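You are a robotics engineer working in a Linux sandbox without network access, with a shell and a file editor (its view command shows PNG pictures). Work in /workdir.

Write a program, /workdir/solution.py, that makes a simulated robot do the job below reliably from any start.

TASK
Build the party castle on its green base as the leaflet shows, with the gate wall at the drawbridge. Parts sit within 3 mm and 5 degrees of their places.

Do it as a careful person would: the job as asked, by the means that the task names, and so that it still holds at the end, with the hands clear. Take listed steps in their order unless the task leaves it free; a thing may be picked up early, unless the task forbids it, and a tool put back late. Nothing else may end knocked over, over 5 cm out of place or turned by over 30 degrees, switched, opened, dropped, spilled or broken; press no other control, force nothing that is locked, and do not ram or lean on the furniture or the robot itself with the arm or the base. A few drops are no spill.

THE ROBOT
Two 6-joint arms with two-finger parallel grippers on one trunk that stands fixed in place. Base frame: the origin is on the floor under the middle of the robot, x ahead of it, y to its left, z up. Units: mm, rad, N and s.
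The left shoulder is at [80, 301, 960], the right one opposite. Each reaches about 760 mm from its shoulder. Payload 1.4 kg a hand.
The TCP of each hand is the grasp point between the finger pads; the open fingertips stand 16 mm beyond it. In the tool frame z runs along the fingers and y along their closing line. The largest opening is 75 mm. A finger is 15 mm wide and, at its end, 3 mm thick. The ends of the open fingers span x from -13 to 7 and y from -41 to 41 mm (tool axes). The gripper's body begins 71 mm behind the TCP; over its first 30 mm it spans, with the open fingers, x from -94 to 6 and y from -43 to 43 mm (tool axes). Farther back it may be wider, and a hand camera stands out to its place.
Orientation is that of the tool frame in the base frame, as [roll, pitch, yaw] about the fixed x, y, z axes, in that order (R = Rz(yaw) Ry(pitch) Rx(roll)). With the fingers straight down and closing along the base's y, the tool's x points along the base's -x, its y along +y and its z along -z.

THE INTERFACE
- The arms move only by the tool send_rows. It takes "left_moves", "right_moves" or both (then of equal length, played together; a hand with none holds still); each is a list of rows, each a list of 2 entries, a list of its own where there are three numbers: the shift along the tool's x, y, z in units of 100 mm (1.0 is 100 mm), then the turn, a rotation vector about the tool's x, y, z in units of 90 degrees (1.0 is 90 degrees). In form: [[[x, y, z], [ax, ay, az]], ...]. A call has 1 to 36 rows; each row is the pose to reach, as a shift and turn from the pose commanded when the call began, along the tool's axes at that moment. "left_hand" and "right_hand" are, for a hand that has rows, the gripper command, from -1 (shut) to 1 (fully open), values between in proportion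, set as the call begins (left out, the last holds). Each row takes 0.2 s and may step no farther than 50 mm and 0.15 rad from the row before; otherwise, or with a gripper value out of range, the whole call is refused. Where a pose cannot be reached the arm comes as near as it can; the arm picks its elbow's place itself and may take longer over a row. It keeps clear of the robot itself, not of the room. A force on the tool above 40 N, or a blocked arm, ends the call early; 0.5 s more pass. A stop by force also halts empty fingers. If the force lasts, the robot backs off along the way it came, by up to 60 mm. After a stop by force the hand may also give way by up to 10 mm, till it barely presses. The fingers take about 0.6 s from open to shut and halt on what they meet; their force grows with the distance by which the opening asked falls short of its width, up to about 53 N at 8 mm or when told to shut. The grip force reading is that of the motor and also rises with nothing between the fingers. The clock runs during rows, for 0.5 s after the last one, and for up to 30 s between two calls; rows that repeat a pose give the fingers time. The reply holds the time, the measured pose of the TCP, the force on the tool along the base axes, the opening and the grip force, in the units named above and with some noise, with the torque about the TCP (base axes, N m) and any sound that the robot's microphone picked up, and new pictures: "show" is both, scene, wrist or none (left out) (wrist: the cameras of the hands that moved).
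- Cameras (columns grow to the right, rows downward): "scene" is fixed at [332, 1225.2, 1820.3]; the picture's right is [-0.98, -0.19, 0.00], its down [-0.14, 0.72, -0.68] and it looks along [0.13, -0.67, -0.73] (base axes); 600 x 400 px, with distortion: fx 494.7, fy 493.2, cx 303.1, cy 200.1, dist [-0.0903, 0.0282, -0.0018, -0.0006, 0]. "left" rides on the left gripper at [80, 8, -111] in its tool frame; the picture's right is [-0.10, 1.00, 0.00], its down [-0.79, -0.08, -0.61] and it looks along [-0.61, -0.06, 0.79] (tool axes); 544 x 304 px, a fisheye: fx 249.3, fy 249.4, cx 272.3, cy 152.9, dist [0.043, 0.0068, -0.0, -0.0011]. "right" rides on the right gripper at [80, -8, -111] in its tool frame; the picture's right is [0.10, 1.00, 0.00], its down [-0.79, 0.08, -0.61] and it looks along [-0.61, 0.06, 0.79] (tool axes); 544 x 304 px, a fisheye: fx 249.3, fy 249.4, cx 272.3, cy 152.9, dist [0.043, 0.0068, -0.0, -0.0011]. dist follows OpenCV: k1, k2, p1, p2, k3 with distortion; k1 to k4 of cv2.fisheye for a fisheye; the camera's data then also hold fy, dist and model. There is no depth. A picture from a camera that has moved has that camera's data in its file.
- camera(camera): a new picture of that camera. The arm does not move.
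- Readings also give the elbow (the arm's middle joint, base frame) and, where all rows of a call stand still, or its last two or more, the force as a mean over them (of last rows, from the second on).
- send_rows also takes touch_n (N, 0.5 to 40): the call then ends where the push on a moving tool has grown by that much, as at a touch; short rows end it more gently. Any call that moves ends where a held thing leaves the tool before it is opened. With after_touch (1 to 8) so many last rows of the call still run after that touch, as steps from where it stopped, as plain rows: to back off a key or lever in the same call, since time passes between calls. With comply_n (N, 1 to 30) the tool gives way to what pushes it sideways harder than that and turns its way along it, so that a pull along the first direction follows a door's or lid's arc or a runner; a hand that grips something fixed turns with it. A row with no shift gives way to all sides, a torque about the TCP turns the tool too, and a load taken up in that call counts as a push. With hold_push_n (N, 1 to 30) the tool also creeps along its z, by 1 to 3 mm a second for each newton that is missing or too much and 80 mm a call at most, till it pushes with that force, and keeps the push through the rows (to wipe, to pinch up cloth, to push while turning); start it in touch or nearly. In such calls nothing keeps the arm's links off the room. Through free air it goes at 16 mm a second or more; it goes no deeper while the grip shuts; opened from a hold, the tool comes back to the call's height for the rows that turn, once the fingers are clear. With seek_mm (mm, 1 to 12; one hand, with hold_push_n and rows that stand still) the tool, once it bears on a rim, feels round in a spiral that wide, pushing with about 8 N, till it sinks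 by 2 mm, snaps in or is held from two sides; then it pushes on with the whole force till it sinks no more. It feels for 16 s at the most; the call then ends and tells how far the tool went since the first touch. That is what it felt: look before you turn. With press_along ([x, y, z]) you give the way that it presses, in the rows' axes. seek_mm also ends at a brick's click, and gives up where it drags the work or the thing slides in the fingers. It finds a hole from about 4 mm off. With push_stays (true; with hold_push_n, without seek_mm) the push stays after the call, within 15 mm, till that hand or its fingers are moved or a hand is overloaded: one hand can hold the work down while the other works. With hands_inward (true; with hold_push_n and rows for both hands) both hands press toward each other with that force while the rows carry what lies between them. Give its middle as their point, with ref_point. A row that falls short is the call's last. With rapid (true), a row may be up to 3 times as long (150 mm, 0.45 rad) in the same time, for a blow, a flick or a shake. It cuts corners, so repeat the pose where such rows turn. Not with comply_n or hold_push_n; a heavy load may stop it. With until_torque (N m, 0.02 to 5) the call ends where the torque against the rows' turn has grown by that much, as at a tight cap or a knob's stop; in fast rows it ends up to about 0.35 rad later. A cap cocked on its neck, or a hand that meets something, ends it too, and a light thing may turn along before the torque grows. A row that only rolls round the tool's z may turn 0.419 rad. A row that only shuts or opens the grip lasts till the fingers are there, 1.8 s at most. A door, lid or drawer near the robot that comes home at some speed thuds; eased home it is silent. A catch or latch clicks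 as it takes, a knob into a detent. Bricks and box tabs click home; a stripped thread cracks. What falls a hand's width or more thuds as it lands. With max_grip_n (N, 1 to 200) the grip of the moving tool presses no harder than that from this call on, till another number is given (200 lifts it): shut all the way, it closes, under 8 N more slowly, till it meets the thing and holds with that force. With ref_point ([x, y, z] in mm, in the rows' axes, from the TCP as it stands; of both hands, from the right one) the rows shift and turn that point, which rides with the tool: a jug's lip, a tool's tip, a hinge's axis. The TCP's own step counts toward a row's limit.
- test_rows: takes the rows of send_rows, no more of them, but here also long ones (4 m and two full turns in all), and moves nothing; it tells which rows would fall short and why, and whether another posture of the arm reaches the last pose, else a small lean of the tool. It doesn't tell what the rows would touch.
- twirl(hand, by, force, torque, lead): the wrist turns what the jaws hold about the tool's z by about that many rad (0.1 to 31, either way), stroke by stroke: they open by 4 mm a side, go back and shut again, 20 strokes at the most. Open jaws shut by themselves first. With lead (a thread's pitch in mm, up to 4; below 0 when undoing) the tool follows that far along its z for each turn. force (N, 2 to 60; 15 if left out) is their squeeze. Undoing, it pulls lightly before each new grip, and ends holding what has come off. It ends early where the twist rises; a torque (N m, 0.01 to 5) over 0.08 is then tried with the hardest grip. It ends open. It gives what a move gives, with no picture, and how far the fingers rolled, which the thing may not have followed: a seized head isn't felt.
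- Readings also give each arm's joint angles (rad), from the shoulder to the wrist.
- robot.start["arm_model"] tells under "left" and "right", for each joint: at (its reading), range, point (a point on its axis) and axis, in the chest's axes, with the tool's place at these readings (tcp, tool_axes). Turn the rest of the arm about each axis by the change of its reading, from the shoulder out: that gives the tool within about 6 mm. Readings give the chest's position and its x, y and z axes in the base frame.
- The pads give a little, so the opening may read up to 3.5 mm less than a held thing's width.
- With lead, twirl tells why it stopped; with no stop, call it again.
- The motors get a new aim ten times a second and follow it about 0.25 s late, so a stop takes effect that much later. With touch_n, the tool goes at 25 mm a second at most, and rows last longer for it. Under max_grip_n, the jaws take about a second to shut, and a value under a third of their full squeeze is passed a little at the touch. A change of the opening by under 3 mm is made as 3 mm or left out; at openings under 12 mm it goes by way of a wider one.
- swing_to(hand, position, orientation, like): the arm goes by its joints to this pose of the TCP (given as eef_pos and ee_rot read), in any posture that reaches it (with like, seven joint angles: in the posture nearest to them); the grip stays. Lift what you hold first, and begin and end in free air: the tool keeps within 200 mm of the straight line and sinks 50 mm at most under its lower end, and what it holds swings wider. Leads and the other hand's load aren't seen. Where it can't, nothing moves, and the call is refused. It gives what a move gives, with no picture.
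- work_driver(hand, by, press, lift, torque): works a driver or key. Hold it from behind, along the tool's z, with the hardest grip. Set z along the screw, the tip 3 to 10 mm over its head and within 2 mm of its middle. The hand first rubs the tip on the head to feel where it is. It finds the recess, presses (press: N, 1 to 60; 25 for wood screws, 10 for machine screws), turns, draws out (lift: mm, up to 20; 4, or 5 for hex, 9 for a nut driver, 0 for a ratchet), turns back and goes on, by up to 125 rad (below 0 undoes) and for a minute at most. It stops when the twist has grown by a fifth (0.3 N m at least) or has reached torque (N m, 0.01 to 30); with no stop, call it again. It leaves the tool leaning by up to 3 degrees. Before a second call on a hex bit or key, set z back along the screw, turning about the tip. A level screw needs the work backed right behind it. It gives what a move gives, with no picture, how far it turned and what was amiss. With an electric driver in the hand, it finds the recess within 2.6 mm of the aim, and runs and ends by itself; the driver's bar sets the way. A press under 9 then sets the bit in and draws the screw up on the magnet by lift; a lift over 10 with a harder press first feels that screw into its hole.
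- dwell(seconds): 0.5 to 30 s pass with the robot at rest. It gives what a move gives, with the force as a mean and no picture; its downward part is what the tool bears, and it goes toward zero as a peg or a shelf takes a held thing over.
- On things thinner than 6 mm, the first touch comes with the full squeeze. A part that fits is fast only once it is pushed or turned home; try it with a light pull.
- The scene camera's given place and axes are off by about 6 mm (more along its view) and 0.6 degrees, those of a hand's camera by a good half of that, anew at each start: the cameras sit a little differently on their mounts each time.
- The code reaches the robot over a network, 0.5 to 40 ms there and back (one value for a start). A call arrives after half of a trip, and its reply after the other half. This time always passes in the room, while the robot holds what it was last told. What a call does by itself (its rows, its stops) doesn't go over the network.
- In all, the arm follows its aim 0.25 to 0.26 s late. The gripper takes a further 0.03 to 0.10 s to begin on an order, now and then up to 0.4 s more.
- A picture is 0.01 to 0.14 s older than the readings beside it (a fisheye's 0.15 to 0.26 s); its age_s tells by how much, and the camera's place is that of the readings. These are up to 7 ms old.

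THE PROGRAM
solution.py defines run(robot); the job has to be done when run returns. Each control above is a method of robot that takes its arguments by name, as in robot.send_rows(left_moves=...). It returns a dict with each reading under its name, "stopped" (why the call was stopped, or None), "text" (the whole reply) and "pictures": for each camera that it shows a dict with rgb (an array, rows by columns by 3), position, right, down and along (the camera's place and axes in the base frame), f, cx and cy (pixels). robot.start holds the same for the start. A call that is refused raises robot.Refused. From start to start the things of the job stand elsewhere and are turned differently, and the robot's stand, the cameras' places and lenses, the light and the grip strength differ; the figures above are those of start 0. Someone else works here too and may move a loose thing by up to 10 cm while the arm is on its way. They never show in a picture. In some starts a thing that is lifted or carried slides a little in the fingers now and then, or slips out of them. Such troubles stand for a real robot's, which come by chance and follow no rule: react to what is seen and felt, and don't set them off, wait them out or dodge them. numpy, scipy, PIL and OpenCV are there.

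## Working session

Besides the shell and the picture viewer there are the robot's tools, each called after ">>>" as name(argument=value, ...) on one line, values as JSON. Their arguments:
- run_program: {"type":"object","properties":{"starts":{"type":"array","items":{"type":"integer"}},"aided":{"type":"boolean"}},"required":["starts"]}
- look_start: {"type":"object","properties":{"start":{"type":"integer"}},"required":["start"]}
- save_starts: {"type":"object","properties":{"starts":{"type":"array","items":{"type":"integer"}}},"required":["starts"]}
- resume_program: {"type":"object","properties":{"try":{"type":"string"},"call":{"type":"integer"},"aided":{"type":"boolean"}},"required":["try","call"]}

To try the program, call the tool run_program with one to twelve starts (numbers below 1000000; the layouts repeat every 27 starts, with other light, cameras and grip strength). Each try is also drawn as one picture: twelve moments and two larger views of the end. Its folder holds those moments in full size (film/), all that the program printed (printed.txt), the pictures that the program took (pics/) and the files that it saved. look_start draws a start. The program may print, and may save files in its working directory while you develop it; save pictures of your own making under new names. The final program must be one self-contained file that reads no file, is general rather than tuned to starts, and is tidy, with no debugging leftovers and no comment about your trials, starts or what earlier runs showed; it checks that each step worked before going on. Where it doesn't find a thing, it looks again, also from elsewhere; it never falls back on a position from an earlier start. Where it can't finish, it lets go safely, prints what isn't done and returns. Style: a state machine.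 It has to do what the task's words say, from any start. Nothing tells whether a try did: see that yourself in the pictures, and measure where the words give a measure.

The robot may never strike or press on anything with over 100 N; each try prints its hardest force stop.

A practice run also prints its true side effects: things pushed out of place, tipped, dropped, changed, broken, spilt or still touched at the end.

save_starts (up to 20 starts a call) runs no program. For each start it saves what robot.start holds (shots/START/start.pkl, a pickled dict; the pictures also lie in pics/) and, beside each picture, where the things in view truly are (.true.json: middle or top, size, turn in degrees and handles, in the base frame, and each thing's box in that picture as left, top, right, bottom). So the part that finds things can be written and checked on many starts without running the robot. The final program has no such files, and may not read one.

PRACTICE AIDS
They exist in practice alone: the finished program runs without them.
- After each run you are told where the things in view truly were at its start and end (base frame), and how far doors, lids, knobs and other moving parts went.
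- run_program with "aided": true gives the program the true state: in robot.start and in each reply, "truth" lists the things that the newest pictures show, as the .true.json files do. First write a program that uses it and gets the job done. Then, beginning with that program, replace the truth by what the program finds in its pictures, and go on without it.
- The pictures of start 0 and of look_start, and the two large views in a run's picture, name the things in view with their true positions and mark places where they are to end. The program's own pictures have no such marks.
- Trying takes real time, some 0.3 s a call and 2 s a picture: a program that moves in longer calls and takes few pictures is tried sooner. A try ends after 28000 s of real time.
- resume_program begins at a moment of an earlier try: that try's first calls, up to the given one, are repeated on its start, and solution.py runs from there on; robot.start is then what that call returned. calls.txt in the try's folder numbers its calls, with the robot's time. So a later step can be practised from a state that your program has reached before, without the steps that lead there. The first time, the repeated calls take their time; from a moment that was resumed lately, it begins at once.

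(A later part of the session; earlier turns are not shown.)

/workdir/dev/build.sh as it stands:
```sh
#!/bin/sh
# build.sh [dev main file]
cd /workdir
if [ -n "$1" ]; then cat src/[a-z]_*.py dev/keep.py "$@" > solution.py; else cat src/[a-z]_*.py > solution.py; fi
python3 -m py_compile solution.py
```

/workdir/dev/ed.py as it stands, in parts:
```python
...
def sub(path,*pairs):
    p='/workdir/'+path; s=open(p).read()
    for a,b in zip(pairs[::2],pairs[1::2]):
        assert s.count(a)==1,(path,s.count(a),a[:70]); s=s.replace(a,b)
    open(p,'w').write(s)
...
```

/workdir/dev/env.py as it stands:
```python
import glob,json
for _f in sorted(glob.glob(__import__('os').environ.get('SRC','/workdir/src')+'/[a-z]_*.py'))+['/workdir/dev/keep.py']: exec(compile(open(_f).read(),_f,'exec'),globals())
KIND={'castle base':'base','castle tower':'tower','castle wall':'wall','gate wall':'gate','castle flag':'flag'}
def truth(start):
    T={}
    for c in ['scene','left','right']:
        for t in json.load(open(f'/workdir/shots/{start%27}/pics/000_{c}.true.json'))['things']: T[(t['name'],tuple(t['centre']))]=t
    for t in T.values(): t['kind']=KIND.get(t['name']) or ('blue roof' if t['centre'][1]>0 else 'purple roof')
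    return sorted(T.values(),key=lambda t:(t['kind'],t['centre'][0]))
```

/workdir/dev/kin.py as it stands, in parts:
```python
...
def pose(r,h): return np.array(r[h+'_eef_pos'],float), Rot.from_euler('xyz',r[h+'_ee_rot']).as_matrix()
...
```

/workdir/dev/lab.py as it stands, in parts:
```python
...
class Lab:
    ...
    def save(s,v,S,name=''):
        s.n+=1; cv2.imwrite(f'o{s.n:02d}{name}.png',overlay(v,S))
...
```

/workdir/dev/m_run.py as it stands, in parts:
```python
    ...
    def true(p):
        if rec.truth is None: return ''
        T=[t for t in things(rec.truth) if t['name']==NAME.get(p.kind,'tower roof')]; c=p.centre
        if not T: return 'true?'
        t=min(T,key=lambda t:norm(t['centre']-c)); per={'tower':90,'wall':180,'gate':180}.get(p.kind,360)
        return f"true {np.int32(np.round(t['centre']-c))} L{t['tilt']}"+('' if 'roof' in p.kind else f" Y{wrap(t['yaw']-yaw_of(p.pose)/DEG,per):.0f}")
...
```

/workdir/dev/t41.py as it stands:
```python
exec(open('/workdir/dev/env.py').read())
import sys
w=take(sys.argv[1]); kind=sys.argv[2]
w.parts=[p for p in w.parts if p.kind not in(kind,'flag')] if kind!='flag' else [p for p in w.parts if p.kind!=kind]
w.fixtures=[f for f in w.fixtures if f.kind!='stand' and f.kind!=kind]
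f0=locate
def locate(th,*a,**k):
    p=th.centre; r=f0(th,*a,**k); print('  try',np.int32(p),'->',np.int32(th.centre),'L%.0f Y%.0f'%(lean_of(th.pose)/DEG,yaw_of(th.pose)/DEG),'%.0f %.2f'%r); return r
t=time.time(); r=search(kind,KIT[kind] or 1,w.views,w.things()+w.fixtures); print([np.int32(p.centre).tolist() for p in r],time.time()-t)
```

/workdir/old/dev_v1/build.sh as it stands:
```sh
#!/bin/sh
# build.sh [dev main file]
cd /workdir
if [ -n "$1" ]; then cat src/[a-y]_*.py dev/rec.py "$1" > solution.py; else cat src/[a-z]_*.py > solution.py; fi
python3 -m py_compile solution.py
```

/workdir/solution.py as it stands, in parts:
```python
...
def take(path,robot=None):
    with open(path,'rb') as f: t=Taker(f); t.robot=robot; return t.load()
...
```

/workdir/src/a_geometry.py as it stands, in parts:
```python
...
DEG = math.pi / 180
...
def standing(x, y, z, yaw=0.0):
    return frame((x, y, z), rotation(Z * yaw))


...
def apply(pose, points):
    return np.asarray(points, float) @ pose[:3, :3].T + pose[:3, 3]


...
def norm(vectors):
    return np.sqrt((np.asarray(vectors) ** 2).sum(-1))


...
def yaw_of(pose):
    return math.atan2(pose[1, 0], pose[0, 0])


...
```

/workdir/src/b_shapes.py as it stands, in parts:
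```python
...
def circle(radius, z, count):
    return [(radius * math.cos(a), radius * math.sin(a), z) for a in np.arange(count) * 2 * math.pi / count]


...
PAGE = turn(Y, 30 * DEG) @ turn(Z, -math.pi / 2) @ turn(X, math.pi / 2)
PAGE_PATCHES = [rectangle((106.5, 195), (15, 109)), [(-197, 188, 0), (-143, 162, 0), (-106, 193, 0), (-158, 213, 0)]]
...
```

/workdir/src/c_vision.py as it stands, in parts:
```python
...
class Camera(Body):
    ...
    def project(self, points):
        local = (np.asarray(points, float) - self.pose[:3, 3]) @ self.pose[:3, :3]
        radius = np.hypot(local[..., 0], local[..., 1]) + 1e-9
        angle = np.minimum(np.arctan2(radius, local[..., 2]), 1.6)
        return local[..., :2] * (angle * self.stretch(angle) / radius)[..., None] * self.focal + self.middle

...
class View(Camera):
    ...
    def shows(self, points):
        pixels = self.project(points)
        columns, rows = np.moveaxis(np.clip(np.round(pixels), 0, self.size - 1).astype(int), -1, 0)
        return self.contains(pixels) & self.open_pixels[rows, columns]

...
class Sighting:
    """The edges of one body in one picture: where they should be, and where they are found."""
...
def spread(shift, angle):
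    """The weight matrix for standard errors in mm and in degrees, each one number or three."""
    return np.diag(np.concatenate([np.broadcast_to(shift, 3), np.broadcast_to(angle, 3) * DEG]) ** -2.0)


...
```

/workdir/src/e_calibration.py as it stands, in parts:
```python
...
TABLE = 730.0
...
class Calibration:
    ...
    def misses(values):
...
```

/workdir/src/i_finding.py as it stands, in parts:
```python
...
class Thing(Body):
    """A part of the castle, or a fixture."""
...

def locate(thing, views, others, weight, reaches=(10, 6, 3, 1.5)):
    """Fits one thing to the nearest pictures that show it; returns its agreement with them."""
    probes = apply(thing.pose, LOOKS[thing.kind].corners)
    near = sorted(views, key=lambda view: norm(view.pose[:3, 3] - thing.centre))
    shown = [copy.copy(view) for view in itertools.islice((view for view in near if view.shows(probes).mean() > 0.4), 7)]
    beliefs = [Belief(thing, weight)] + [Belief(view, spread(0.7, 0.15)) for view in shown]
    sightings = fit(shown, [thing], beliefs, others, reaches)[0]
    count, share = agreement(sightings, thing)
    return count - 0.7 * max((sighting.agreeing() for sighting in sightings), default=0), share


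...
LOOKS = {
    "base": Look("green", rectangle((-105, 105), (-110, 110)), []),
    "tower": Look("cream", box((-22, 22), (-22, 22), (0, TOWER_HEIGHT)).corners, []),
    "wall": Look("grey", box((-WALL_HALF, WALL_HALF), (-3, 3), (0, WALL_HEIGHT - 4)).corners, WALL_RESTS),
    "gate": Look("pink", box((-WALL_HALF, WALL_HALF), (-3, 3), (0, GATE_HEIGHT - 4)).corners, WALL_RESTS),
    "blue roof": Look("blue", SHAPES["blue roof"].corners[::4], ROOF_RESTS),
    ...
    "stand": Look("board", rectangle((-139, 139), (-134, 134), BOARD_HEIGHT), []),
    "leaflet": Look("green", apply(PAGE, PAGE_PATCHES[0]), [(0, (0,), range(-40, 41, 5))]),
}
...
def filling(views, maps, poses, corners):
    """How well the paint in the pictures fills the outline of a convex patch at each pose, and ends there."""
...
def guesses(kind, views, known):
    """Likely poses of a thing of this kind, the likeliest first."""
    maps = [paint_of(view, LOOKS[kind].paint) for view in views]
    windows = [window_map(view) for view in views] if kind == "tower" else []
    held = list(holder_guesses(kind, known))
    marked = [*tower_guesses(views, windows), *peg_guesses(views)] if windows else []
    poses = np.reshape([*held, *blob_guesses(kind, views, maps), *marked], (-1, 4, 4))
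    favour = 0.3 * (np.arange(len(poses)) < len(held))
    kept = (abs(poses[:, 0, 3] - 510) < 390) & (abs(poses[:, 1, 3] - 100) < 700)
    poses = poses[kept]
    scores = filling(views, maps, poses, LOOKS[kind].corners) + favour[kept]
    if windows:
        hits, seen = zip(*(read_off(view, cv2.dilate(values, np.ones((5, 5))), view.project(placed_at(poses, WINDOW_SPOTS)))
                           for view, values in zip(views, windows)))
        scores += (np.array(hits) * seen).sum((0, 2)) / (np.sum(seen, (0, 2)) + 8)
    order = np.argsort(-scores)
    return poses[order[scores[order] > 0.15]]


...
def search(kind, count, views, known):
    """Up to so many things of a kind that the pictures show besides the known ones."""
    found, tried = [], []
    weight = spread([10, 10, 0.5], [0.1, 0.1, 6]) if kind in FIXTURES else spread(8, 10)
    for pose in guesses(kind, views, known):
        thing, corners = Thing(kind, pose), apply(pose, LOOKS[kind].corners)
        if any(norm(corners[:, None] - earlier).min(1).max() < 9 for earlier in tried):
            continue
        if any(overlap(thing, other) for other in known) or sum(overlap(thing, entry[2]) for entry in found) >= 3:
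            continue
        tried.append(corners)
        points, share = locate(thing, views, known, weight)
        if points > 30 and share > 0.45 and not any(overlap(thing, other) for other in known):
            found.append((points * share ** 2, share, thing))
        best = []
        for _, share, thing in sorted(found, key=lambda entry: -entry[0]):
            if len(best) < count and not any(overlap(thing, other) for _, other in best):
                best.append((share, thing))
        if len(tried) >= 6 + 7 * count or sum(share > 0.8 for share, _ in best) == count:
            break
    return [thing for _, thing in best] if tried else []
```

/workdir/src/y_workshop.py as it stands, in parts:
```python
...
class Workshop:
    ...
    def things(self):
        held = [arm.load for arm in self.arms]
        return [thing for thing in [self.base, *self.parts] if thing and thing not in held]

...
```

```bash
cd /workdir && python3 - <<'E'
import json,glob
for s in range(27):
    seen={}
    for c in ['scene','left','right']:
        try: T=json.load(open(f'shots/{s}/pics/000_{c}.true.json'))['things']
        except Exception as e: continue
        for t in T: seen[t['name']]=t
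    print(s,[(k,v.get('centre'),v.get('yaw')) for k,v in seen.items() if 'leaf' in k or 'base' in k])
E
python3 dev/t41.py runs/033_start134/views_99.pkl leaflet; ls runs/033_start134 runs/033* -d; ls runs/*/views_*.pkl
```

```text
0 [('castle base', [500.0, 100.0, 739.0], -90.0)]
1 [('castle base', [514.0, 89.0, 739.0], -110.0)]
2 [('castle base', [379.0, 66.0, 739.0], -167.0)]
3 [('castle base', [426.0, 105.0, 739.0], -8.0)]
4 [('castle base', [500.0, 50.0, 739.0], -90.0)]
5 [('castle base', [500.0, 50.0, 739.0], -90.0)]
6 [('castle base', [475.0, 27.0, 739.0], -166.0)]
7 [('castle base', [489.0, 43.0, 739.0], -130.0)]
8 [('castle base', [394.0, 15.0, 739.0], -82.0)]
9 [('castle base', [501.0, 48.0, 739.0], 71.0)]
10 [('castle base', [490.0, 54.0, 739.0], 38.0)]
11 [('castle base', [451.0, 47.0, 739.0], 78.0)]
12 [('castle base', [365.0, 21.0, 739.0], 73.0)]
13 [('castle base', [372.0, 20.0, 739.0], -169.0)]
14 [('castle base', [497.0, 42.0, 739.0], -146.0)]
15 [('castle base', [400.0, 0.0, 739.0], -90.0)]
16 [('castle base', [361.0, -2.0, 739.0], 74.0)]
17 [('castle base', [502.0, 129.0, 739.0], -92.0)]
18 [('castle base', [481.0, 93.0, 739.0], -2.0)]
19 [('castle base', [452.0, 17.0, 739.0], 82.0)]
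20 [('castle base', [400.0, 50.0, 739.0], -90.0)]
21 [('castle base', [450.0, 100.0, 739.0], -90.0)]
22 [('castle base', [500.0, 100.0, 739.0], -90.0)]
23 [('castle base', [427.0, 34.0, 739.0], -67.0)]
24 [('castle base', [419.0, 110.0, 739.0], -10.0)]
25 [('castle base', [505.0, 53.0, 739.0], -104.0)]
26 [('castle base', [400.0, 100.0, 739.0], -90.0)]
  try [772 409 858] -> [752 426 858] L0 Y-23 104 0.13
  try [760 449 858] -> [772 442 858] L0 Y-34 46 0.06
  try [740 439 858] -> [700 451 859] L0 Y-6 213 0.30
  try [790 398 858] -> [786 406 858] L0 Y-36 95 0.12
  try [735 430 858] -> [700 451 859] L0 Y-6 220 0.31
  try [754 424 858] -> [729 439 858] L0 Y-15 111 0.17
  try [724 444 858] -> [691 454 859] L0 Y-3 300 0.42
  try [773 423 858] -> [782 410 858] L0 Y-34 81 0.11
  try [773 398 858] -> [769 394 858] L0 Y-42 59 0.08
  try [726 456 858] -> [714 460 859] L0 Y-12 104 0.14
  try [765 402 858] -> [749 425 858] L0 Y-22 90 0.14
  try [738 470 858] -> [741 477 859] L0 Y-20 72 0.10
  try [736 415 858] -> [742 425 858] L0 Y-20 95 0.14
[] 1.2168004512786865
runs/033_start123
runs/033_start126
runs/033_start129
runs/033_start133
runs/033_start134
runs/033_start134
runs/026_start2/views_622.pkl
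runs/026_start2/views_746.pkl
runs/026_start2/views_760.pkl
runs/026_start2/views_796.pkl
runs/026_start2/views_832.pkl
runs/026_start23/views_98.pkl
runs/029_start29/views_544.pkl
runs/029_start29/views_560.pkl
runs/029_start29/views_596.pkl
runs/029_start29/views_632.pkl
runs/031_start87/views_134.pkl
runs/031_start87/views_243.pkl
runs/031_start87/views_254.pkl
runs/031_start87/views_288.pkl
runs/031_start87/views_324.pkl
runs/031_start87/views_428.pkl
runs/031_start87/views_442.pkl
runs/031_start87/views_478.pkl
runs/031_start87/views_514.pkl
runs/031_start87/views_523.pkl
runs/031_start87/views_534.pkl
runs/031_start87/views_568.pkl
runs/031_start87/views_604.pkl
runs/031_start87/views_613.pkl
runs/031_start87/views_624.pkl
runs/031_start87/views_658.pkl
runs/031_start87/views_694.pkl
runs/031_start87/views_98.pkl
runs/031_start95/views_99.pkl
runs/033_start123/views_99.pkl
runs/033_start126/views_99.pkl
runs/033_start129/views_99.pkl
runs/033_start133/views_99.pkl
runs/033_start134/views_99.pkl
```

```bash
cd /workdir && cat > dev/t51.py <<'E'
exec(open('/workdir/dev/env.py').read())
import sys
for f in sorted(glob.glob('cks/*.pkl'),key=lambda f:int(f[4:-4]) if f[4:-4].isdigit() else 99):
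    try: w=take(f)
    except Exception as e: print(f,e); continue
    print(f,[(x.kind,np.int32(x.pose[:2,3]).tolist(),round(yaw_of(x.pose)/DEG)) for x in w.fixtures],np.int32(w.base.pose[:2,3]))
E
python3 dev/t51.py
cat > dev/t52.py <<'E'
exec(open('/workdir/dev/env.py').read())
import sys
from PIL import Image
w=take(sys.argv[1])
th=Thing('leaflet',standing(float(sys.argv[2]),float(sys.argv[3]),TABLE,float(sys.argv[4])*DEG))
known=w.things()
for k in range(3):
    r=locate(th,w.views,known,spread([10, 10, 0.5], [0.1, 0.1, 6])); print(r,th.pose[:3,3].round(1),yaw_of(th.pose)/DEG)
probes=apply(th.pose,LOOKS['leaflet'].corners)
near=sorted(w.views,key=lambda v:norm(v.pose[:3,3]-th.centre))
vs=[v for v in near if v.shows(probes).mean()>0.4][:6]
ims=[]
for v in vs:
    im=np.clip(v.image,0,255).astype(np.uint8).copy()
    s=Sighting(v,th,known); s.search(3)
    m=np.full(len(s.points),9.); m[s.found]=s.misses()[0]
    for p,k in zip(v.project(apply(th.pose,s.points)),m): cv2.circle(im,tuple(np.int32(p.round())),0,(0,0,255) if abs(k)<1 else (255,0,0),-1)
    ims.append(im)
while len(ims)<6: ims.append(ims[0]*0)
Image.fromarray(np.vstack([np.hstack(ims[i:i+3]) for i in (0,3)])).save('viz/a.png')
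E
python3 dev/t52.py runs/033_start134/views_99.pkl 615 460 0
```

```text
cks/0.pkl [('leaflet', [694, 480], -14), ('rack', [468, -210], 0), ('stand', [467, 410], 0)] [487 100]
cks/2.pkl [('leaflet', [628, 385], 0), ('rack', [381, -261], 3), ('stand', [382, 354], 0)] [379  61]
cks/3.pkl [('rack', [422, -228], -3), ('stand', [426, 409], 0)] [422 103]
cks/4.pkl [('leaflet', [683, 451], -11), ('rack', [466, -261], -3), ('stand', [473, 366], 0)] [494  57]
cks/5.pkl [('leaflet', [750, 372], -1), ('rack', [483, -249], 12), ('stand', [487, 356], -1)] [503  46]
cks/6.pkl [('leaflet', [736, 445], -3), ('rack', [494, -256], 1), ('stand', [486, 342], 6)] [480  30]
cks/7.pkl [('leaflet', [761, 373], 5), ('rack', [487, -271], -5), ('stand', [478, 362], 0)] [488  44]
cks/8.pkl [('leaflet', [623, 372], -8), ('rack', [362, -287], -5), ('stand', [365, 314], 0)] [380  20]
cks/12.pkl [('leaflet', [639, 372], -8), ('rack', [355, -300], -1), ('stand', [367, 306], 0)] [350  17]
cks/14.pkl [('leaflet', [736, 418], 8), ('rack', [480, -260], 0), ('stand', [480, 363], 0)] [496  43]
cks/15.pkl [('leaflet', [613, 366], 0), ('rack', [381, -298], -3), ('stand', [370, 299], 3)] [394   1]
cks/17.pkl [('leaflet', [783, 498], 3), ('rack', [548, -174], 17), ('stand', [523, 448], 0)] [502 134]
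cks/18.pkl [('leaflet', [793, 383], 6), ('rack', [541, -244], 2), ('stand', [526, 364], -2)] [482  89]
cks/20.pkl [('leaflet', [652, 378], 0), ('rack', [387, -259], 0), ('stand', [389, 361], 0)] [407  50]
cks/21.pkl [('leaflet', [694, 423], 1), ('rack', [434, -211], 0), ('stand', [436, 408], 0)] [454  98]
cks/25.pkl [('leaflet', [823, 367], 2), ('rack', [518, -243], 0), ('stand', [531, 362], 0)] [506  55]
cks/26.pkl [('rack', [384, -215], -1), ('stand', [391, 404], -1)] [408  95]
(500.7, 0.6869047619047619) [606.2 456.6 732.6] 0.18996492260355952
(539.0, 0.7333333333333333) [605.5 456.6 734.3] 0.06328672337122819
(543.9, 0.7425506555423123) [605.  456.5 735.4] -0.02968492205041315
```

View /workdir/viz/a.png

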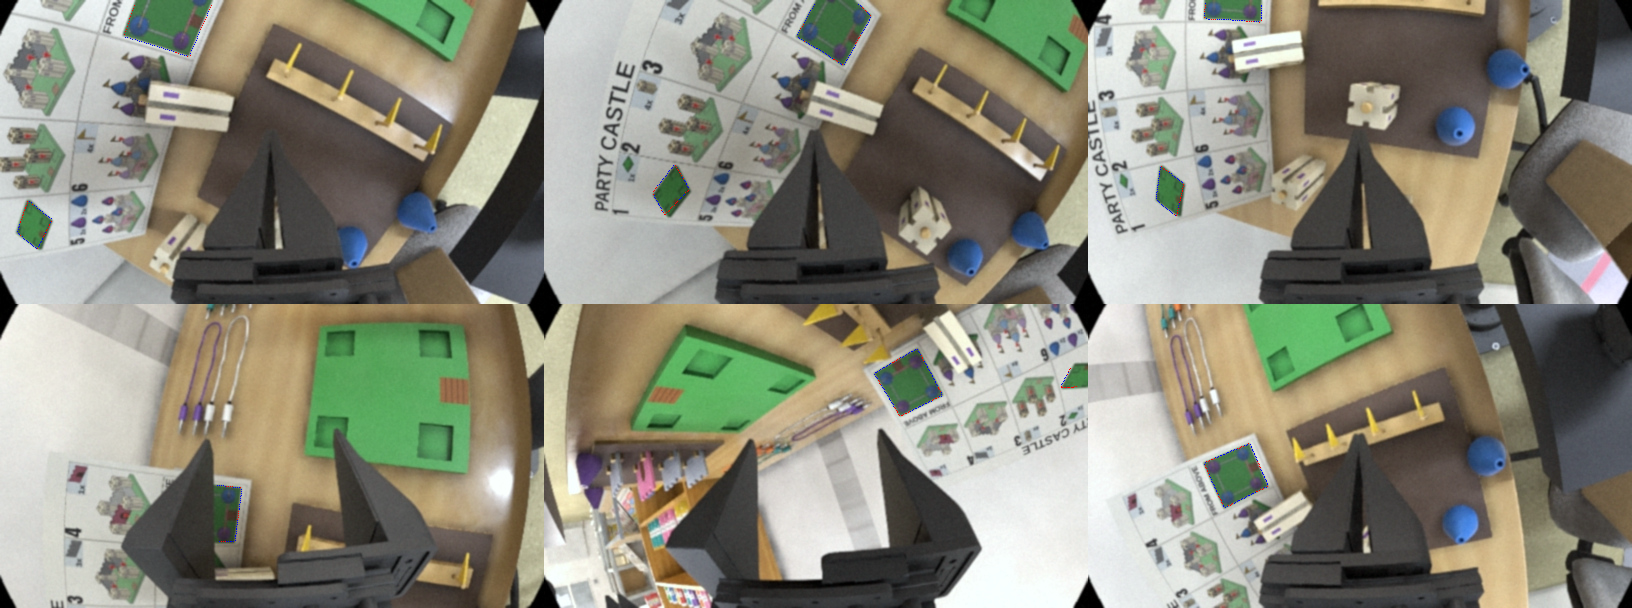

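```bash
cd /workdir && cat dev/ed.py; cat dev/keep.py | head -60; cat dev/replay.py
```

```text
# ed.py: helper for exact replacements
def sub(path,*pairs):
    p='/workdir/'+path; s=open(p).read()
    for a,b in zip(pairs[::2],pairs[1::2]):
        assert s.count(a)==1,(path,s.count(a),a[:70]); s=s.replace(a,b)
    open(p,'w').write(s)
def between(path,a,b,new):
    p='/workdir/'+path; s=open(p).read(); assert s.count(a)==1,(s.count(a),a); i=s.index(a); j=s.index(b,i+len(a)) if b else len(s)
    open(p,'w').write(s[:i]+new+s[j:])


# dev only
import pickle, time, os, glob, io, sys, traceback
np.set_printoptions(precision=2, suppress=True, linewidth=220)
G_=globals()
def fmt(d): return np.round(d*[1,1,1,1/DEG,1/DEG,1/DEG],1)
class Recorder:
    def __init__(s, robot, first=0):
        s.robot=robot; s.Refused=robot.Refused; s.start=robot.start; s.calls=first; s.pics={'left':0,'right':0}; s.clock=0; s.log=[]
    truth=None; watch=staticmethod(lambda t:0)
    def __getattr__(s,name):
        def call(**kw):
            s.calls+=1
            r=getattr(s.robot,name)(**kw); s.clock=r.get('clock',s.clock); s.last=r
            if r.get('truth') is not None and name=='camera': s.truth=r['truth']; s.watch(r['truth'])
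            for h,p in r.get('pictures',{}).items(): s.pics[h]+=1; p['number']=s.calls
            return r
        return call
class Keeper(pickle.Pickler):
    def persistent_id(s,o):
        if isinstance(o,type) and G_.get(o.__name__) is o and o.__module__==Recorder.__module__: return ('class',o.__name__)
        if isinstance(o,Recorder): return ('robot',)
        if isinstance(o,Slot): return ('slot',o.name)
        if o is s.refused: return ('refused',)
        if isinstance(o,Shape):
            for k,v in SHAPES.items():
                if v is o: return ('shape',k)
            if hasattr(o,'made'): return ('made',)+o.made
        if isinstance(o,np.ndarray) and o.shape==(304,544,3):
            return ('image',str(o.dtype),cv2.imencode('.jpg',np.clip(o,0,255).astype(np.uint8),[1,97,cv2.IMWRITE_JPEG_SAMPLING_FACTOR,cv2.IMWRITE_JPEG_SAMPLING_FACTOR_444])[1].tobytes())
class Taker(pickle.Unpickler):
    robot=None
    def persistent_load(s,p):
        if p[0]=='class': return G_[p[1]]
        if p[0]=='robot': return s.robot
        if p[0]=='slot': return [x for st in STEPS for x in st if x.name==p[1]][0]
        if p[0]=='refused': return getattr(s.robot,'Refused',KeyError)
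        if p[0]=='shape': return SHAPES[p[1]]
        if p[0]=='made': return G_[p[1]](*p[2])
        if p[0]=='image': return cv2.imdecode(np.frombuffer(p[2],np.uint8),1).astype(p[1])
def _mark(name):
    f=G_[name]
    def g(*a): o=f(*a); o.made=(name,a); return o
    G_[name]=g
for _n in('hand_shape','wrist_shape','limb_shape'): _mark(_n)
def keep(o,path):
    with open(path,'wb') as f: k=Keeper(f); k.refused=getattr(o,'refused',k); k.dump(o)
def take(path,robot=None):
    with open(path,'rb') as f: t=Taker(f); t.robot=robot; return t.load()
def overlay(v,sightings=(),sc=2,lim=1.0,box=None):
    im=cv2.resize(np.clip(v.image,0,255).astype(np.uint8),None,fx=sc,fy=sc,interpolation=cv2.INTER_CUBIC); P=[]
    for s in sightings:
        if s.view is not v or not len(s.points): continue
        uv=(v.project(apply(s.body.pose,s.points))+.5)*sc-.5; m=np.full(len(uv),np.nan); m[s.found]=s.misses()[0]; P.append(uv)
        for u,e in zip(uv,m):
            c=(255,0,0) if np.isnan(e) else (255,255,0) if abs(e)>lim else (0,255,255)
            x,y=int(round(u[0])),int(round(u[1])); im[max(y,0):max(y+1+(sc>2),0),max(x,0):max(x+1+(sc>2),0)]=c
    if box and P:
        c=(P[0].min(0)+P[0].max(0))/2; im=cv2.getRectSubPix(im,(box,box),(int(c[0]),int(c[1])))
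exec(open('/workdir/dev/env.py').read())
import re
class Run:
    def __init__(s,name):
        s.r=r='/workdir/runs/'+name
        pics=sorted((p for p in glob.glob(r+'/pics/*.png') if not os.path.basename(p).startswith('000_')),key=lambda p:int(os.path.basename(p).split('_')[0]))
        calls=[int(l.split()[0]) for l in open(r+'/calls.txt') if l.split()[-1]=='camera']; s.M=dict(zip(calls[::-1],pics[::-1]))
        s.log=open(r+'/log.txt').read().splitlines(); s.cks=sorted(int(re.findall(r'ck_(\d+)',p)[0]) for p in glob.glob(r+'/ck_*.pkl'))
    def ck(s,n): return take(f'{s.r}/ck_{n}.pkl')
    def marks(s,word): return [int(l.split()[0]) for l in s.log if l.split()[2:3]==[word]]
    def view(s,n,b):
        p=s.M[n]; a=b.arms['right' in os.path.basename(p)]; d=json.load(open(p[:-3]+'json')); d['rgb']=cv2.imread(p)[:,:,::-1]
        a.read=a.aim=backward(a.sign,camera_pose(d)@inverse(a.given_mount)); a.picture=d
        v=View(d,a.calibration.camera(a.read,a.strain),a.gripper(),TRUNK+a.other.bodies()); v.arm,v.read,v.strain,v.number=a,a.read,a.strain,n
        return v
```

```bash
cd /workdir && python3 - <<'E'
exec(open('dev/ed.py').read())
sub('src/i_finding.py','''    if windows:
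        hits, seen''','''    if kind == "leaflet":
        scores += filling(views, maps, poses, apply(PAGE, PAGE_PATCHES[1]))
    if windows:
        hits, seen''',
'''        points, share = locate(thing, views, known, weight)
''','''        points, share = locate(thing, views, known, weight, (24, 16) * (kind == "leaflet") + (10, 6, 3, 1.5))
''','''def locate(thing, views, others, weight, reaches=(10, 6, 3, 1.5)):''','''def locate(thing, views, others, weight, reaches):''',
'[(0, (0,), range(-40, 41, 5))]','[(0, (0,), range(-40, 41, 3))]')
E
grep -n "locate(" src/*; for f in runs/033_start134/views_99.pkl runs/033_start123/views_99.pkl runs/033_start126/views_99.pkl runs/033_start129/views_99.pkl runs/033_start133/views_99.pkl runs/031_start95/views_99.pkl runs/031_start87/views_98.pkl runs/026_start23/views_98.pkl; do echo $f; python3 dev/t41.py $f leaflet | awk 'NR<=3 || /^\[/'; done
```

```text
src/i_finding.py:51:def locate(thing, views, others, weight, reaches):
src/i_finding.py:222:        points, share = locate(thing, views, known, weight, (24, 16) * (kind == "leaflet") + (10, 6, 3, 1.5))
runs/033_start134/views_99.pkl
  try [694 457 858] -> [680 457 861] L0 Y0 497 0.68
  try [686 464 858] -> [680 457 861] L0 Y0 497 0.68
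  try [681 456 858] -> [680 457 861] L0 Y0 493 0.67
[[680, 457, 861]] 1.2936270236968994
runs/033_start123/views_99.pkl
  try [706 368 858] -> [692 366 861] L0 Y-1 423 0.64
  try [675 372 858] -> [694 366 861] L0 Y-1 318 0.61
  try [717 373 858] -> [692 366 861] L0 Y-1 424 0.64
[[692, 366, 861]] 2.656618356704712
runs/033_start126/views_99.pkl
  try [890 390 858] -> [873 390 861] L0 Y3 375 0.60
  try [888 391 858] -> [873 390 861] L0 Y3 375 0.60
  try [891 395 858] -> [873 390 861] L0 Y3 376 0.60
[[873, 390, 861]] 0.8880548477172852
runs/033_start129/views_99.pkl
  try [786 429 858] -> [767 425 861] L0 Y1 533 0.72
  try [802 430 858] -> [768 424 861] L0 Y0 532 0.72
  try [784 425 858] -> [767 424 861] L0 Y0 534 0.72
[[767, 424, 861]] 1.289433240890503
runs/033_start133/views_99.pkl
  try [917 370 858] -> [897 370 861] L0 Y1 483 0.66
  try [924 376 858] -> [897 370 861] L0 Y1 484 0.66
  try [916 375 858] -> [897 370 861] L0 Y1 490 0.67
[[897, 370, 861]] 0.8441557884216309
runs/031_start95/views_99.pkl
  try [835 438 858] -> [812 428 861] L0 Y7 432 0.68
  try [835 430 858] -> [812 428 861] L0 Y7 434 0.68
  try [832 439 858] -> [811 428 861] L0 Y7 491 0.67
[[811, 428, 861]] 0.8339331150054932
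runs/031_start87/views_98.pkl
  try [829 441 858] -> [815 440 860] L0 Y-4 330 0.62
  try [813 449 858] -> [815 440 860] L0 Y-4 303 0.69
  try [835 454 858] -> [816 440 860] L0 Y-5 293 0.67
[[815, 440, 860]] 0.7557060718536377
runs/026_start23/views_98.pkl
  try [742 417 858] -> [726 419 862] L0 Y-9 486 0.77
  try [761 417 858] -> [726 419 862] L1 Y-9 537 0.78
  try [744 421 858] -> [726 419 862] L0 Y-9 477 0.76
[[726, 419, 862]] 1.777829647064209
```

```bash
cd /workdir && echo "parts=99 troubles=8 views=1" > dev/options.txt && dev/build.sh dev/m_run.py && cp -r src old/src_034 && cat dev/sm.sh && df -h /workdir | tail -1
```

```text
#!/bin/sh
# sm.sh RUN : summary of the logs
for d in /workdir/runs/$1*; do echo "$(basename $d) $(tail -1 $d/log.txt) shakes $(grep -c ' shake' $d/log.txt) dips $(grep -c ' dip ' $d/log.txt)"; grep -E "TROUBLE|SLID|GONE|ABSENT|TRULY|Error|PRINT [NT][oh]" $d/log.txt | grep -v "castle is built" | sed 's/  */ /g' | cut -c1-${2:-150} | head -${3:-8}; done
/dev/vda        252G  4.5G   77G   6% /
```

>>> run_program(starts=[141,149,152,153,155,160,161,150,156], aided=true)

```text
start 141: the program ran to its end; ended at 1443 s after 919 calls; force stops 0; side effects: none; picture: runs/034_start141/film.png
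truly, at the start (base frame, mm): castle base middle [475.0, 27.0, 739.0], turned -166.0 degrees; castle tower middle [383.0, 535.0, 752.0], turned 32.0 degrees; castle wall middle [517.0, -204.0, 770.0], turned -90.0 degrees; tower roof middle [572.0, 582.0, 757.0], turned -58.0 degrees; castle flag middle [397.0, 233.0, 769.0], turned -85.0 degrees; castle tower middle [461.0, 315.0, 794.0], turned 139.0 degrees; castle wall middle [393.0, -205.0, 770.0], turned -90.0 degrees; tower roof middle [528.0, -342.0, 766.0], turned -129.0 degrees; castle flag middle [459.0, 239.0, 769.0], turned -85.0 degrees; castle tower middle [320.0, 586.0, 785.0], turned 143.0 degrees; castle wall middle [579.0, -204.0, 770.0], turned -90.0 degrees; tower roof middle [701.0, -340.0, 757.0], turned 7.0 degrees; castle flag middle [520.0, 245.0, 769.0], turned -85.0 degrees; castle tower middle [680.0, 438.0, 752.0], turned -52.0 degrees; gate wall middle [455.0, -205.0, 778.0], turned -90.0 degrees; tower roof middle [326.0, 326.0, 763.0], turned 30.0 degrees
truly, at the end (base frame, mm): castle base middle [475.0, 27.0, 739.0], turned -166.0 degrees; castle tower middle [391.0, 73.0, 795.0], turned -77.0 degrees; castle wall middle [408.0, 5.0, 779.0], turned -75.0 degrees; tower roof middle [561.0, -28.0, 867.0], turned -101.0 degrees; castle flag middle [375.0, 69.0, 904.0], turned -165.0 degrees; castle tower middle [561.0, -28.0, 795.0], turned 14.0 degrees; castle wall middle [544.0, 39.0, 779.0], turned -76.0 degrees; tower roof middle [424.0, -62.0, 867.0], turned -127.0 degrees; castle flag middle [544.0, -33.0, 904.0], turned -164.0 degrees; castle tower middle [527.0, 107.0, 795.0], turned 14.0 degrees; castle wall middle [493.0, -45.0, 779.0], turned -166.0 degrees;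 tower roof middle [526.0, 107.0, 867.0], turned 67.0 degrees; castle flag middle [408.0, -66.0, 904.0], turned -166.0 degrees; castle tower middle [425.0, -63.0, 795.0], turned -76.0 degrees; gate wall middle [459.0, 90.0, 787.0], turned -166.0 degrees; tower roof middle [391.0, 73.0, 867.0], turned -77.0 degrees
16 placed

start 149: the program ran to its end; ended at 1470 s after 948 calls; force stops 0; side effects: none; picture: runs/034_start149/film.png
truly, at the start (base frame, mm): castle base middle [497.0, 42.0, 739.0], turned -146.0 degrees; castle tower middle [462.0, 568.0, 785.0], turned -72.0 degrees; castle wall middle [511.0, -205.0, 770.0], turned -90.0 degrees; tower roof middle [354.0, 489.0, 766.0], turned -127.0 degrees; castle flag middle [387.0, 263.0, 769.0], turned -90.0 degrees; castle tower middle [448.0, 440.0, 794.0], turned 78.0 degrees; castle wall middle [387.0, -205.0, 770.0], turned -90.0 degrees; tower roof middle [373.0, -317.0, 766.0], turned 98.0 degrees; castle flag middle [449.0, 263.0, 769.0], turned -90.0 degrees; castle tower middle [586.0, 521.0, 785.0], turned 100.0 degrees; castle wall middle [573.0, -205.0, 770.0], turned -90.0 degrees; tower roof middle [359.0, -410.0, 763.0], turned 109.0 degrees; castle flag middle [511.0, 263.0, 769.0], turned -90.0 degrees; castle tower middle [697.0, 339.0, 752.0], turned -84.0 degrees; gate wall middle [449.0, -205.0, 778.0], turned -90.0 degrees; tower roof middle [371.0, 342.0, 766.0], turned 8.0 degrees
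truly, at the end (base frame, mm): castle base middle [497.0, 42.0, 739.0], turned -146.0 degrees; castle tower middle [403.0, 57.0, 795.0], turned -146.0 degrees; castle wall middle [441.0, 0.0, 779.0], turned -56.0 degrees; tower roof middle [597.0, 19.0, 867.0], turned -118.0 degrees; castle flag middle [583.0, 9.0, 904.0], turned -146.0 degrees; castle tower middle [519.0, 135.0, 795.0], turned 34.0 degrees; castle wall middle [558.0, 78.0, 779.0], turned -56.0 degrees; tower roof middle [519.0, 136.0, 867.0], turned -139.0 degrees; castle flag middle [468.0, -68.0, 904.0], turned -145.0 degrees; castle tower middle [597.0, 19.0, 795.0], turned 34.0 degrees; castle wall middle [540.0, -19.0, 779.0], turned -146.0 degrees; tower roof middle [481.0, -58.0, 867.0], turned -104.0 degrees; castle flag middle [505.0, 127.0, 904.0], turned -147.0 degrees; castle tower middle [481.0, -59.0, 795.0], turned -146.0 degrees; gate wall middle [461.0, 97.0, 787.0], turned -147.0 degrees; tower roof middle [403.0, 58.0, 867.0], turned 41.0 degrees
16 placed

start 152: the program ran to its end; ended at 2018 s after 1377 calls; force stops 0; side effects: none; picture: runs/034_start152/film.png
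truly, at the start (base frame, mm): castle base middle [502.0, 129.0, 739.0], turned -92.0 degrees; castle tower middle [585.0, 666.0, 752.0], turned -9.0 degrees; castle wall middle [558.0, -118.0, 770.0], turned -73.0 degrees; tower roof middle [421.0, 568.0, 766.0], turned 63.0 degrees; castle flag middle [432.0, 346.0, 769.0], turned -91.0 degrees; castle tower middle [600.0, 454.0, 794.0], turned -50.0 degrees; castle wall middle [439.0, -153.0, 770.0], turned -73.0 degrees; tower roof middle [416.0, -238.0, 766.0], turned -165.0 degrees; castle flag middle [494.0, 345.0, 769.0], turned -91.0 degrees; castle tower middle [726.0, 571.0, 785.0], turned -1.0 degrees; castle wall middle [617.0, -100.0, 770.0], turned -73.0 degrees; tower roof middle [607.0, -283.0, 766.0], turned 8.0 degrees; castle flag middle [556.0, 344.0, 769.0], turned -91.0 degrees; castle tower middle [658.0, 631.0, 785.0], turned 75.0 degrees; gate wall middle [498.0, -135.0, 778.0], turned -73.0 degrees; tower roof middle [389.0, 452.0, 766.0], turned 94.0 degrees
truly, at the end (base frame, mm): castle base middle [502.0, 128.0, 739.0], turned -92.0 degrees; castle tower middle [580.0, 195.0, 795.0], turned -92.0 degrees; castle wall middle [577.0, 126.0, 779.0], turned -92.0 degrees; tower roof middle [579.0, 195.0, 867.0], turned -16.0 degrees; castle flag middle [439.0, 183.0, 904.0], turned -92.0 degrees; castle tower middle [575.0, 55.0, 795.0], turned -93.0 degrees; castle wall middle [510.0, 197.0, 779.0], turned -2.0 degrees; tower roof middle [440.0, 200.0, 867.0], turned 132.0 degrees; castle flag middle [574.0, 38.0, 904.0], turned -90.0 degrees; castle tower middle [435.0, 61.0, 795.0], turned -2.0 degrees; castle wall middle [504.0, 58.0, 779.0], turned 178.0 degrees; tower roof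 middle [574.0, 55.0, 867.0], turned 84.0 degrees; castle flag middle [579.0, 179.0, 904.0], turned -91.0 degrees; castle tower middle [440.0, 200.0, 795.0], turned 88.0 degrees; gate wall middle [437.0, 130.0, 787.0], turned -92.0 degrees; tower roof middle [435.0, 61.0, 867.0], turned -82.0 degrees
16 placed

start 153: the program ran to its end; ended at 1711 s after 1123 calls; force stops 0; side effects: none; picture: runs/034_start153/film.png
truly, at the start (base frame, mm): castle base middle [481.0, 93.0, 739.0], turned -2.0 degrees; castle tower middle [742.0, 303.0, 785.0], turned -3.0 degrees; castle wall middle [569.0, -184.0, 770.0], turned -88.0 degrees; tower roof middle [639.0, 356.0, 766.0], turned -109.0 degrees; castle flag middle [426.0, 271.0, 769.0], turned -92.0 degrees; castle tower middle [527.0, 371.0, 794.0], turned -96.0 degrees; castle wall middle [445.0, -189.0, 770.0], turned -88.0 degrees; tower roof middle [374.0, -102.0, 762.0], turned 91.0 degrees; castle flag middle [488.0, 270.0, 769.0], turned -92.0 degrees; castle tower middle [651.0, 583.0, 752.0], turned 169.0 degrees; castle wall middle [631.0, -181.0, 770.0], turned -88.0 degrees; tower roof middle [520.0, -432.0, 757.0], turned -31.0 degrees; castle flag middle [550.0, 268.0, 769.0], turned -92.0 degrees; castle tower middle [724.0, 443.0, 785.0], turned -72.0 degrees; gate wall middle [507.0, -186.0, 778.0], turned -88.0 degrees; tower roof middle [475.0, 448.0, 766.0], turned 132.0 degrees
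truly, at the end (base frame, mm): castle base middle [481.0, 92.0, 739.0], turned -2.0 degrees; castle tower middle [547.0, 25.0, 795.0], turned -2.0 degrees; castle wall middle [550.0, 94.0, 779.0], turned -92.0 degrees; tower roof middle [547.0, 25.0, 867.0], turned -108.0 degrees; castle flag middle [424.0, 29.0, 904.0], turned -4.0 degrees; castle tower middle [408.0, 30.0, 795.0], turned -93.0 degrees; castle wall middle [484.0, 167.0, 779.0], turned -3.0 degrees; tower roof middle [554.0, 164.0, 867.0], turned 104.0 degrees; castle flag middle [430.0, 170.0, 904.0], turned -2.0 degrees; castle tower middle [414.0, 170.0, 795.0], turned 87.0 degrees; castle wall middle [410.0, 101.0, 779.0], turned -92.0 degrees; tower roof middle [407.0, 30.0, 867.0], turned 17.0 degrees; castle flag middle [570.0, 162.0, 904.0], turned -4.0 degrees; castle tower middle [553.0, 164.0, 795.0], turned -92.0 degrees; gate wall middle [477.0, 28.0, 787.0], turned 178.0 degrees; tower roof middle [414.0, 170.0, 867.0], turned 72.0 degrees
16 placed

start 155: the program ran to its end; ended at 1327 s after 851 calls; force stops 0; side effects: none; picture: runs/034_start155/film.png
truly, at the start (base frame, mm): castle base middle [400.0, 50.0, 739.0], turned -90.0 degrees; castle tower middle [579.0, 561.0, 752.0], turned 141.0 degrees; castle wall middle [411.0, -205.0, 770.0], turned -90.0 degrees; tower roof middle [422.0, 539.0, 757.0], turned 171.0 degrees; castle flag middle [287.0, 263.0, 769.0], turned -90.0 degrees; castle tower middle [356.0, 357.0, 794.0], turned -108.0 degrees; castle wall middle [287.0, -205.0, 770.0], turned -90.0 degrees; tower roof middle [262.0, -318.0, 766.0], turned 6.0 degrees; castle flag middle [349.0, 263.0, 769.0], turned -90.0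 degrees; castle tower middle [194.0, 559.0, 752.0], turned -136.0 degrees; castle wall middle [473.0, -205.0, 770.0], turned -90.0 degrees; tower roof middle [429.0, -417.0, 762.0], turned -152.0 degrees; castle flag middle [411.0, 263.0, 769.0], turned -90.0 degrees; castle tower middle [505.0, 432.0, 794.0], turned -118.0 degrees; gate wall middle [349.0, -205.0, 778.0], turned -90.0 degrees; tower roof middle [219.0, 225.0, 762.0], turned -22.0 degrees
truly, at the end (base frame, mm): castle base middle [400.0, 50.0, 739.0], turned -90.0 degrees; castle tower middle [475.0, 120.0, 795.0], turned -1.0 degrees; castle wall middle [405.0, -21.0, 779.0], turned 180.0 degrees; tower roof middle [335.0, -19.0, 867.0], turned 34.0 degrees; castle flag middle [475.0, -37.0, 904.0], turned -90.0 degrees; castle tower middle [335.0, 120.0, 795.0], turned 90.0 degrees; castle wall middle [406.0, 120.0, 779.0], turned 0.0 degrees; tower roof middle [475.0, -20.0, 867.0], turned -61.0 degrees; castle flag middle [475.0, 103.0, 904.0], turned -88.0 degrees; castle tower middle [335.0, -20.0, 795.0], turned 0.0 degrees; castle wall middle [474.0, 50.0, 779.0], turned -90.0 degrees; tower roof middle [334.0, 120.0, 867.0], turned -56.0 degrees; castle flag middle [335.0, 103.0, 904.0], turned -89.0 degrees; castle tower middle [475.0, -20.0, 795.0], turned -179.0 degrees; gate wall middle [335.0, 49.0, 787.0], turned -90.0 degrees; tower roof middle [474.0, 120.0, 867.0], turned 42.0 degrees
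16 placed

start 160: the program ran to its end; ended at 495 s after 299 calls; force stops 0; side effects: castle tower2 is still touched; picture: runs/034_start160/film.png
truly, at the start (base frame, mm): castle base middle [505.0, 53.0, 739.0], turned -104.0 degrees; castle tower middle [483.0, 582.0, 785.0], turned -138.0 degrees; castle wall middle [548.0, -190.0, 770.0], turned -90.0 degrees; tower roof middle [367.0, 460.0, 762.0], turned -102.0 degrees; castle flag middle [437.0, 263.0, 769.0], turned -90.0 degrees; castle tower middle [535.0, 365.0, 794.0], turned -94.0 degrees; castle wall middle [424.0, -189.0, 770.0], turned -90.0 degrees; tower roof middle [433.0, -320.0, 766.0], turned -70.0 degrees; castle flag middle [499.0, 263.0, 769.0], turned -90.0 degrees; castle tower middle [716.0, 561.0, 752.0], turned 149.0 degrees; castle wall middle [610.0, -191.0, 770.0], turned -90.0 degrees; tower roof middle [596.0, -410.0, 757.0], turned -106.0 degrees; castle flag middle [561.0, 263.0, 769.0], turned -90.0 degrees; castle tower middle [659.0, 361.0, 794.0], turned -6.0 degrees; gate wall middle [486.0, -190.0, 778.0], turned -90.0 degrees; tower roof middle [449.0, 444.0, 766.0], turned -2.0 degrees
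truly, at the end (base frame, mm): castle base middle [505.0, 53.0, 739.0], turned -104.0 degrees; castle tower middle [458.0, 136.0, 795.0], turned 76.0 degrees; castle wall middle [548.0, -190.0, 770.0], turned -90.0 degrees; tower roof middle [367.0, 460.0, 762.0], turned -102.0 degrees; castle flag middle [437.0, 263.0, 769.0], turned -90.0 degrees; castle tower middle [594.0, 103.0, 795.0], turned -104.0 degrees; castle wall middle [424.0, -189.0, 770.0], turned -90.0 degrees; tower roof middle [433.0, -320.0, 766.0], turned -70.0 degrees; castle flag middle [499.0, 263.0, 769.0], turned -90.0 degrees; castle tower middle [693.0, 549.0, 777.0], turned 136.0 degrees; castle wall middle [610.0, -191.0, 770.0], turned -90.0 degrees; tower roof middle [596.0, -410.0, 757.0], turned -106.0 degrees; castle flag middle [561.0, 263.0, 769.0], turned -90.0 degrees; castle tower middle [561.0, -33.0, 795.0], turned -14.0 degrees; gate wall middle [486.0, -190.0, 778.0], turned -90.0 degrees; tower roof middle [449.0, 444.0, 766.0], turned -2.0 degrees
3 placed

start 161: the program ran to its end; ended at 1429 s after 901 calls; force stops 0; side effects: none; picture: runs/034_start161/film.png
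truly, at the start (base frame, mm): castle base middle [400.0, 100.0, 739.0], turned -90.0 degrees; castle tower middle [351.0, 648.0, 785.0], turned 94.0 degrees; castle wall middle [411.0, -155.0, 770.0], turned -90.0 degrees; tower roof middle [285.0, 500.0, 766.0], turned -90.0 degrees; castle flag middle [287.0, 313.0, 769.0], turned -90.0 degrees; castle tower middle [393.0, 475.0, 794.0], turned 87.0 degrees; castle wall middle [287.0, -155.0, 770.0], turned -90.0 degrees; tower roof middle [229.0, -143.0, 764.0], turned 174.0 degrees; castle flag middle [349.0, 313.0, 769.0], turned -90.0 degrees; castle tower middle [507.0, 609.0, 785.0], turned 83.0 degrees; castle wall middle [473.0, -155.0, 770.0], turned -90.0 degrees; tower roof middle [259.0, -360.0, 763.0], turned -68.0 degrees; castle flag middle [411.0, 313.0, 769.0], turned -90.0 degrees; castle tower middle [570.0, 414.0, 779.0], turned -168.0 degrees; gate wall middle [349.0, -155.0, 778.0], turned -90.0 degrees; tower roof middle [219.0, 409.0, 762.0], turned -173.0 degrees
truly, at the end (base frame, mm): castle base middle [400.0, 100.0, 739.0], turned -90.0 degrees; castle tower middle [335.0, 30.0, 795.0], turned 0.0 degrees; castle wall middle [475.0, 100.0, 779.0], turned -90.0 degrees; tower roof middle [334.0, 30.0, 867.0], turned 106.0 degrees; castle flag middle [334.0, 153.0, 905.0], turned -90.0 degrees; castle tower middle [335.0, 170.0, 795.0], turned 0.0 degrees; castle wall middle [404.0, 171.0, 779.0], turned 0.0 degrees; tower roof middle [334.0, 170.0, 867.0], turned 20.0 degrees; castle flag middle [335.0, 13.0, 904.0], turned -88.0 degrees; castle tower middle [475.0, 170.0, 795.0], turned -90.0 degrees; castle wall middle [404.0, 30.0, 779.0], turned 180.0 degrees; tower roof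 middle [475.0, 29.0, 867.0], turned 36.0 degrees; castle flag middle [473.0, 154.0, 904.0], turned -97.0 degrees; castle tower middle [475.0, 30.0, 795.0], turned 180.0 degrees; gate wall middle [334.0, 100.0, 787.0], turned -90.0 degrees; tower roof middle [474.0, 170.0, 867.0], turned -88.0 degrees
16 placed

start 150: the program ran to its end; ended at 1314 s after 838 calls; force stops 0; side effects: none; picture: runs/034_start150/film.png
truly, at the start (base frame, mm): castle base middle [400.0, 0.0, 739.0], turned -90.0 degrees; castle tower middle [409.0, 409.0, 794.0], turned -130.0 degrees; castle wall middle [419.0, -247.0, 770.0], turned -93.0 degrees; tower roof middle [266.0, 403.0, 766.0], turned 88.0 degrees; castle flag middle [288.0, 196.0, 769.0], turned -87.0 degrees; castle tower middle [380.0, 304.0, 794.0], turned -91.0 degrees; castle wall middle [295.0, -241.0, 770.0], turned -93.0 degrees; tower roof middle [249.0, -352.0, 766.0], turned 11.0 degrees; castle flag middle [350.0, 200.0, 769.0], turned -87.0 degrees; castle tower middle [488.0, 520.0, 752.0], turned 101.0 degrees; castle wall middle [481.0, -250.0, 770.0], turned -93.0 degrees; tower roof middle [289.0, -464.0, 757.0], turned 1.0 degrees; castle flag middle [412.0, 203.0, 769.0], turned -87.0 degrees; castle tower middle [488.0, 297.0, 794.0], turned -28.0 degrees; gate wall middle [357.0, -244.0, 778.0], turned -93.0 degrees; tower roof middle [254.0, 317.0, 766.0], turned -87.0 degrees
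truly, at the end (base frame, mm): castle base middle [400.0, 0.0, 739.0], turned -90.0 degrees; castle tower middle [475.0, 70.0, 795.0], turned 89.0 degrees; castle wall middle [404.0, -70.0, 779.0], turned 180.0 degrees; tower roof middle [476.0, 70.0, 867.0], turned 16.0 degrees; castle flag middle [474.0, -87.0, 904.0], turned -94.0 degrees; castle tower middle [335.0, -70.0, 795.0], turned -180.0 degrees; castle wall middle [475.0, 0.0, 779.0], turned -90.0 degrees; tower roof middle [475.0, -70.0, 867.0], turned 103.0 degrees; castle flag middle [475.0, 53.0, 904.0], turned -88.0 degrees; castle tower middle [475.0, -70.0, 795.0], turned -90.0 degrees; castle wall middle [405.0, 70.0, 779.0], turned -180.0 degrees; tower roof middle [335.0, 71.0, 867.0], turned 64.0 degrees; castle flag middle [334.0, 54.0, 904.0], turned -89.0 degrees; castle tower middle [335.0, 70.0, 795.0], turned 179.0 degrees; gate wall middle [335.0, 1.0, 787.0], turned -90.0 degrees; tower roof middle [334.0, -70.0, 867.0], turned -107.0 degrees
16 placed

start 156: the program ran to its end; ended at 1552 s after 1025 calls; force stops 0; side effects: none; picture: runs/034_start156/film.png
truly, at the start (base frame, mm): castle base middle [450.0, 100.0, 739.0], turned -90.0 degrees; castle tower middle [404.0, 633.0, 752.0], turned 0.0 degrees; castle wall middle [461.0, -155.0, 770.0], turned -90.0 degrees; tower roof middle [297.0, 604.0, 757.0], turned -94.0 degrees; castle flag middle [337.0, 313.0, 769.0], turned -90.0 degrees; castle tower middle [353.0, 443.0, 794.0], turned 10.0 degrees; castle wall middle [337.0, -155.0, 770.0], turned -90.0 degrees; tower roof middle [342.0, -266.0, 766.0], turned 118.0 degrees; castle flag middle [399.0, 313.0, 769.0], turned -90.0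 degrees; castle tower middle [565.0, 451.0, 794.0], turned 64.0 degrees; castle wall middle [523.0, -155.0, 770.0], turned -90.0 degrees; tower roof middle [595.0, -356.0, 761.0], turned 0.0 degrees; castle flag middle [461.0, 313.0, 769.0], turned -90.0 degrees; castle tower middle [592.0, 609.0, 785.0], turned -57.0 degrees; gate wall middle [399.0, -155.0, 778.0], turned -90.0 degrees; tower roof middle [289.0, 218.0, 757.0], turned 106.0 degrees
truly, at the end (base frame, mm): castle base middle [450.0, 100.0, 739.0], turned -90.0 degrees; castle tower middle [386.0, 30.0, 795.0], turned -90.0 degrees; castle wall middle [525.0, 100.0, 779.0], turned -90.0 degrees; tower roof middle [525.0, 169.0, 867.0], turned -140.0 degrees; castle flag middle [385.0, 153.0, 904.0], turned -89.0 degrees; castle tower middle [525.0, 30.0, 795.0], turned 0.0 degrees; castle wall middle [455.0, 170.0, 779.0], turned 0.0 degrees; tower roof middle [384.0, 170.0, 867.0], turned 101.0 degrees; castle flag middle [385.0, 13.0, 904.0], turned -89.0 degrees; castle tower middle [385.0, 170.0, 795.0], turned 0.0 degrees; castle wall middle [455.0, 30.0, 779.0], turned -180.0 degrees; tower roof middle [525.0, 30.0, 867.0], turned 86.0 degrees; castle flag middle [526.0, 153.0, 904.0], turned -87.0 degrees; castle tower middle [525.0, 170.0, 795.0], turned 180.0 degrees; gate wall middle [386.0, 100.0, 787.0], turned -90.0 degrees; tower roof middle [385.0, 30.0, 867.0], turned -48.0 degrees
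16 placed
```

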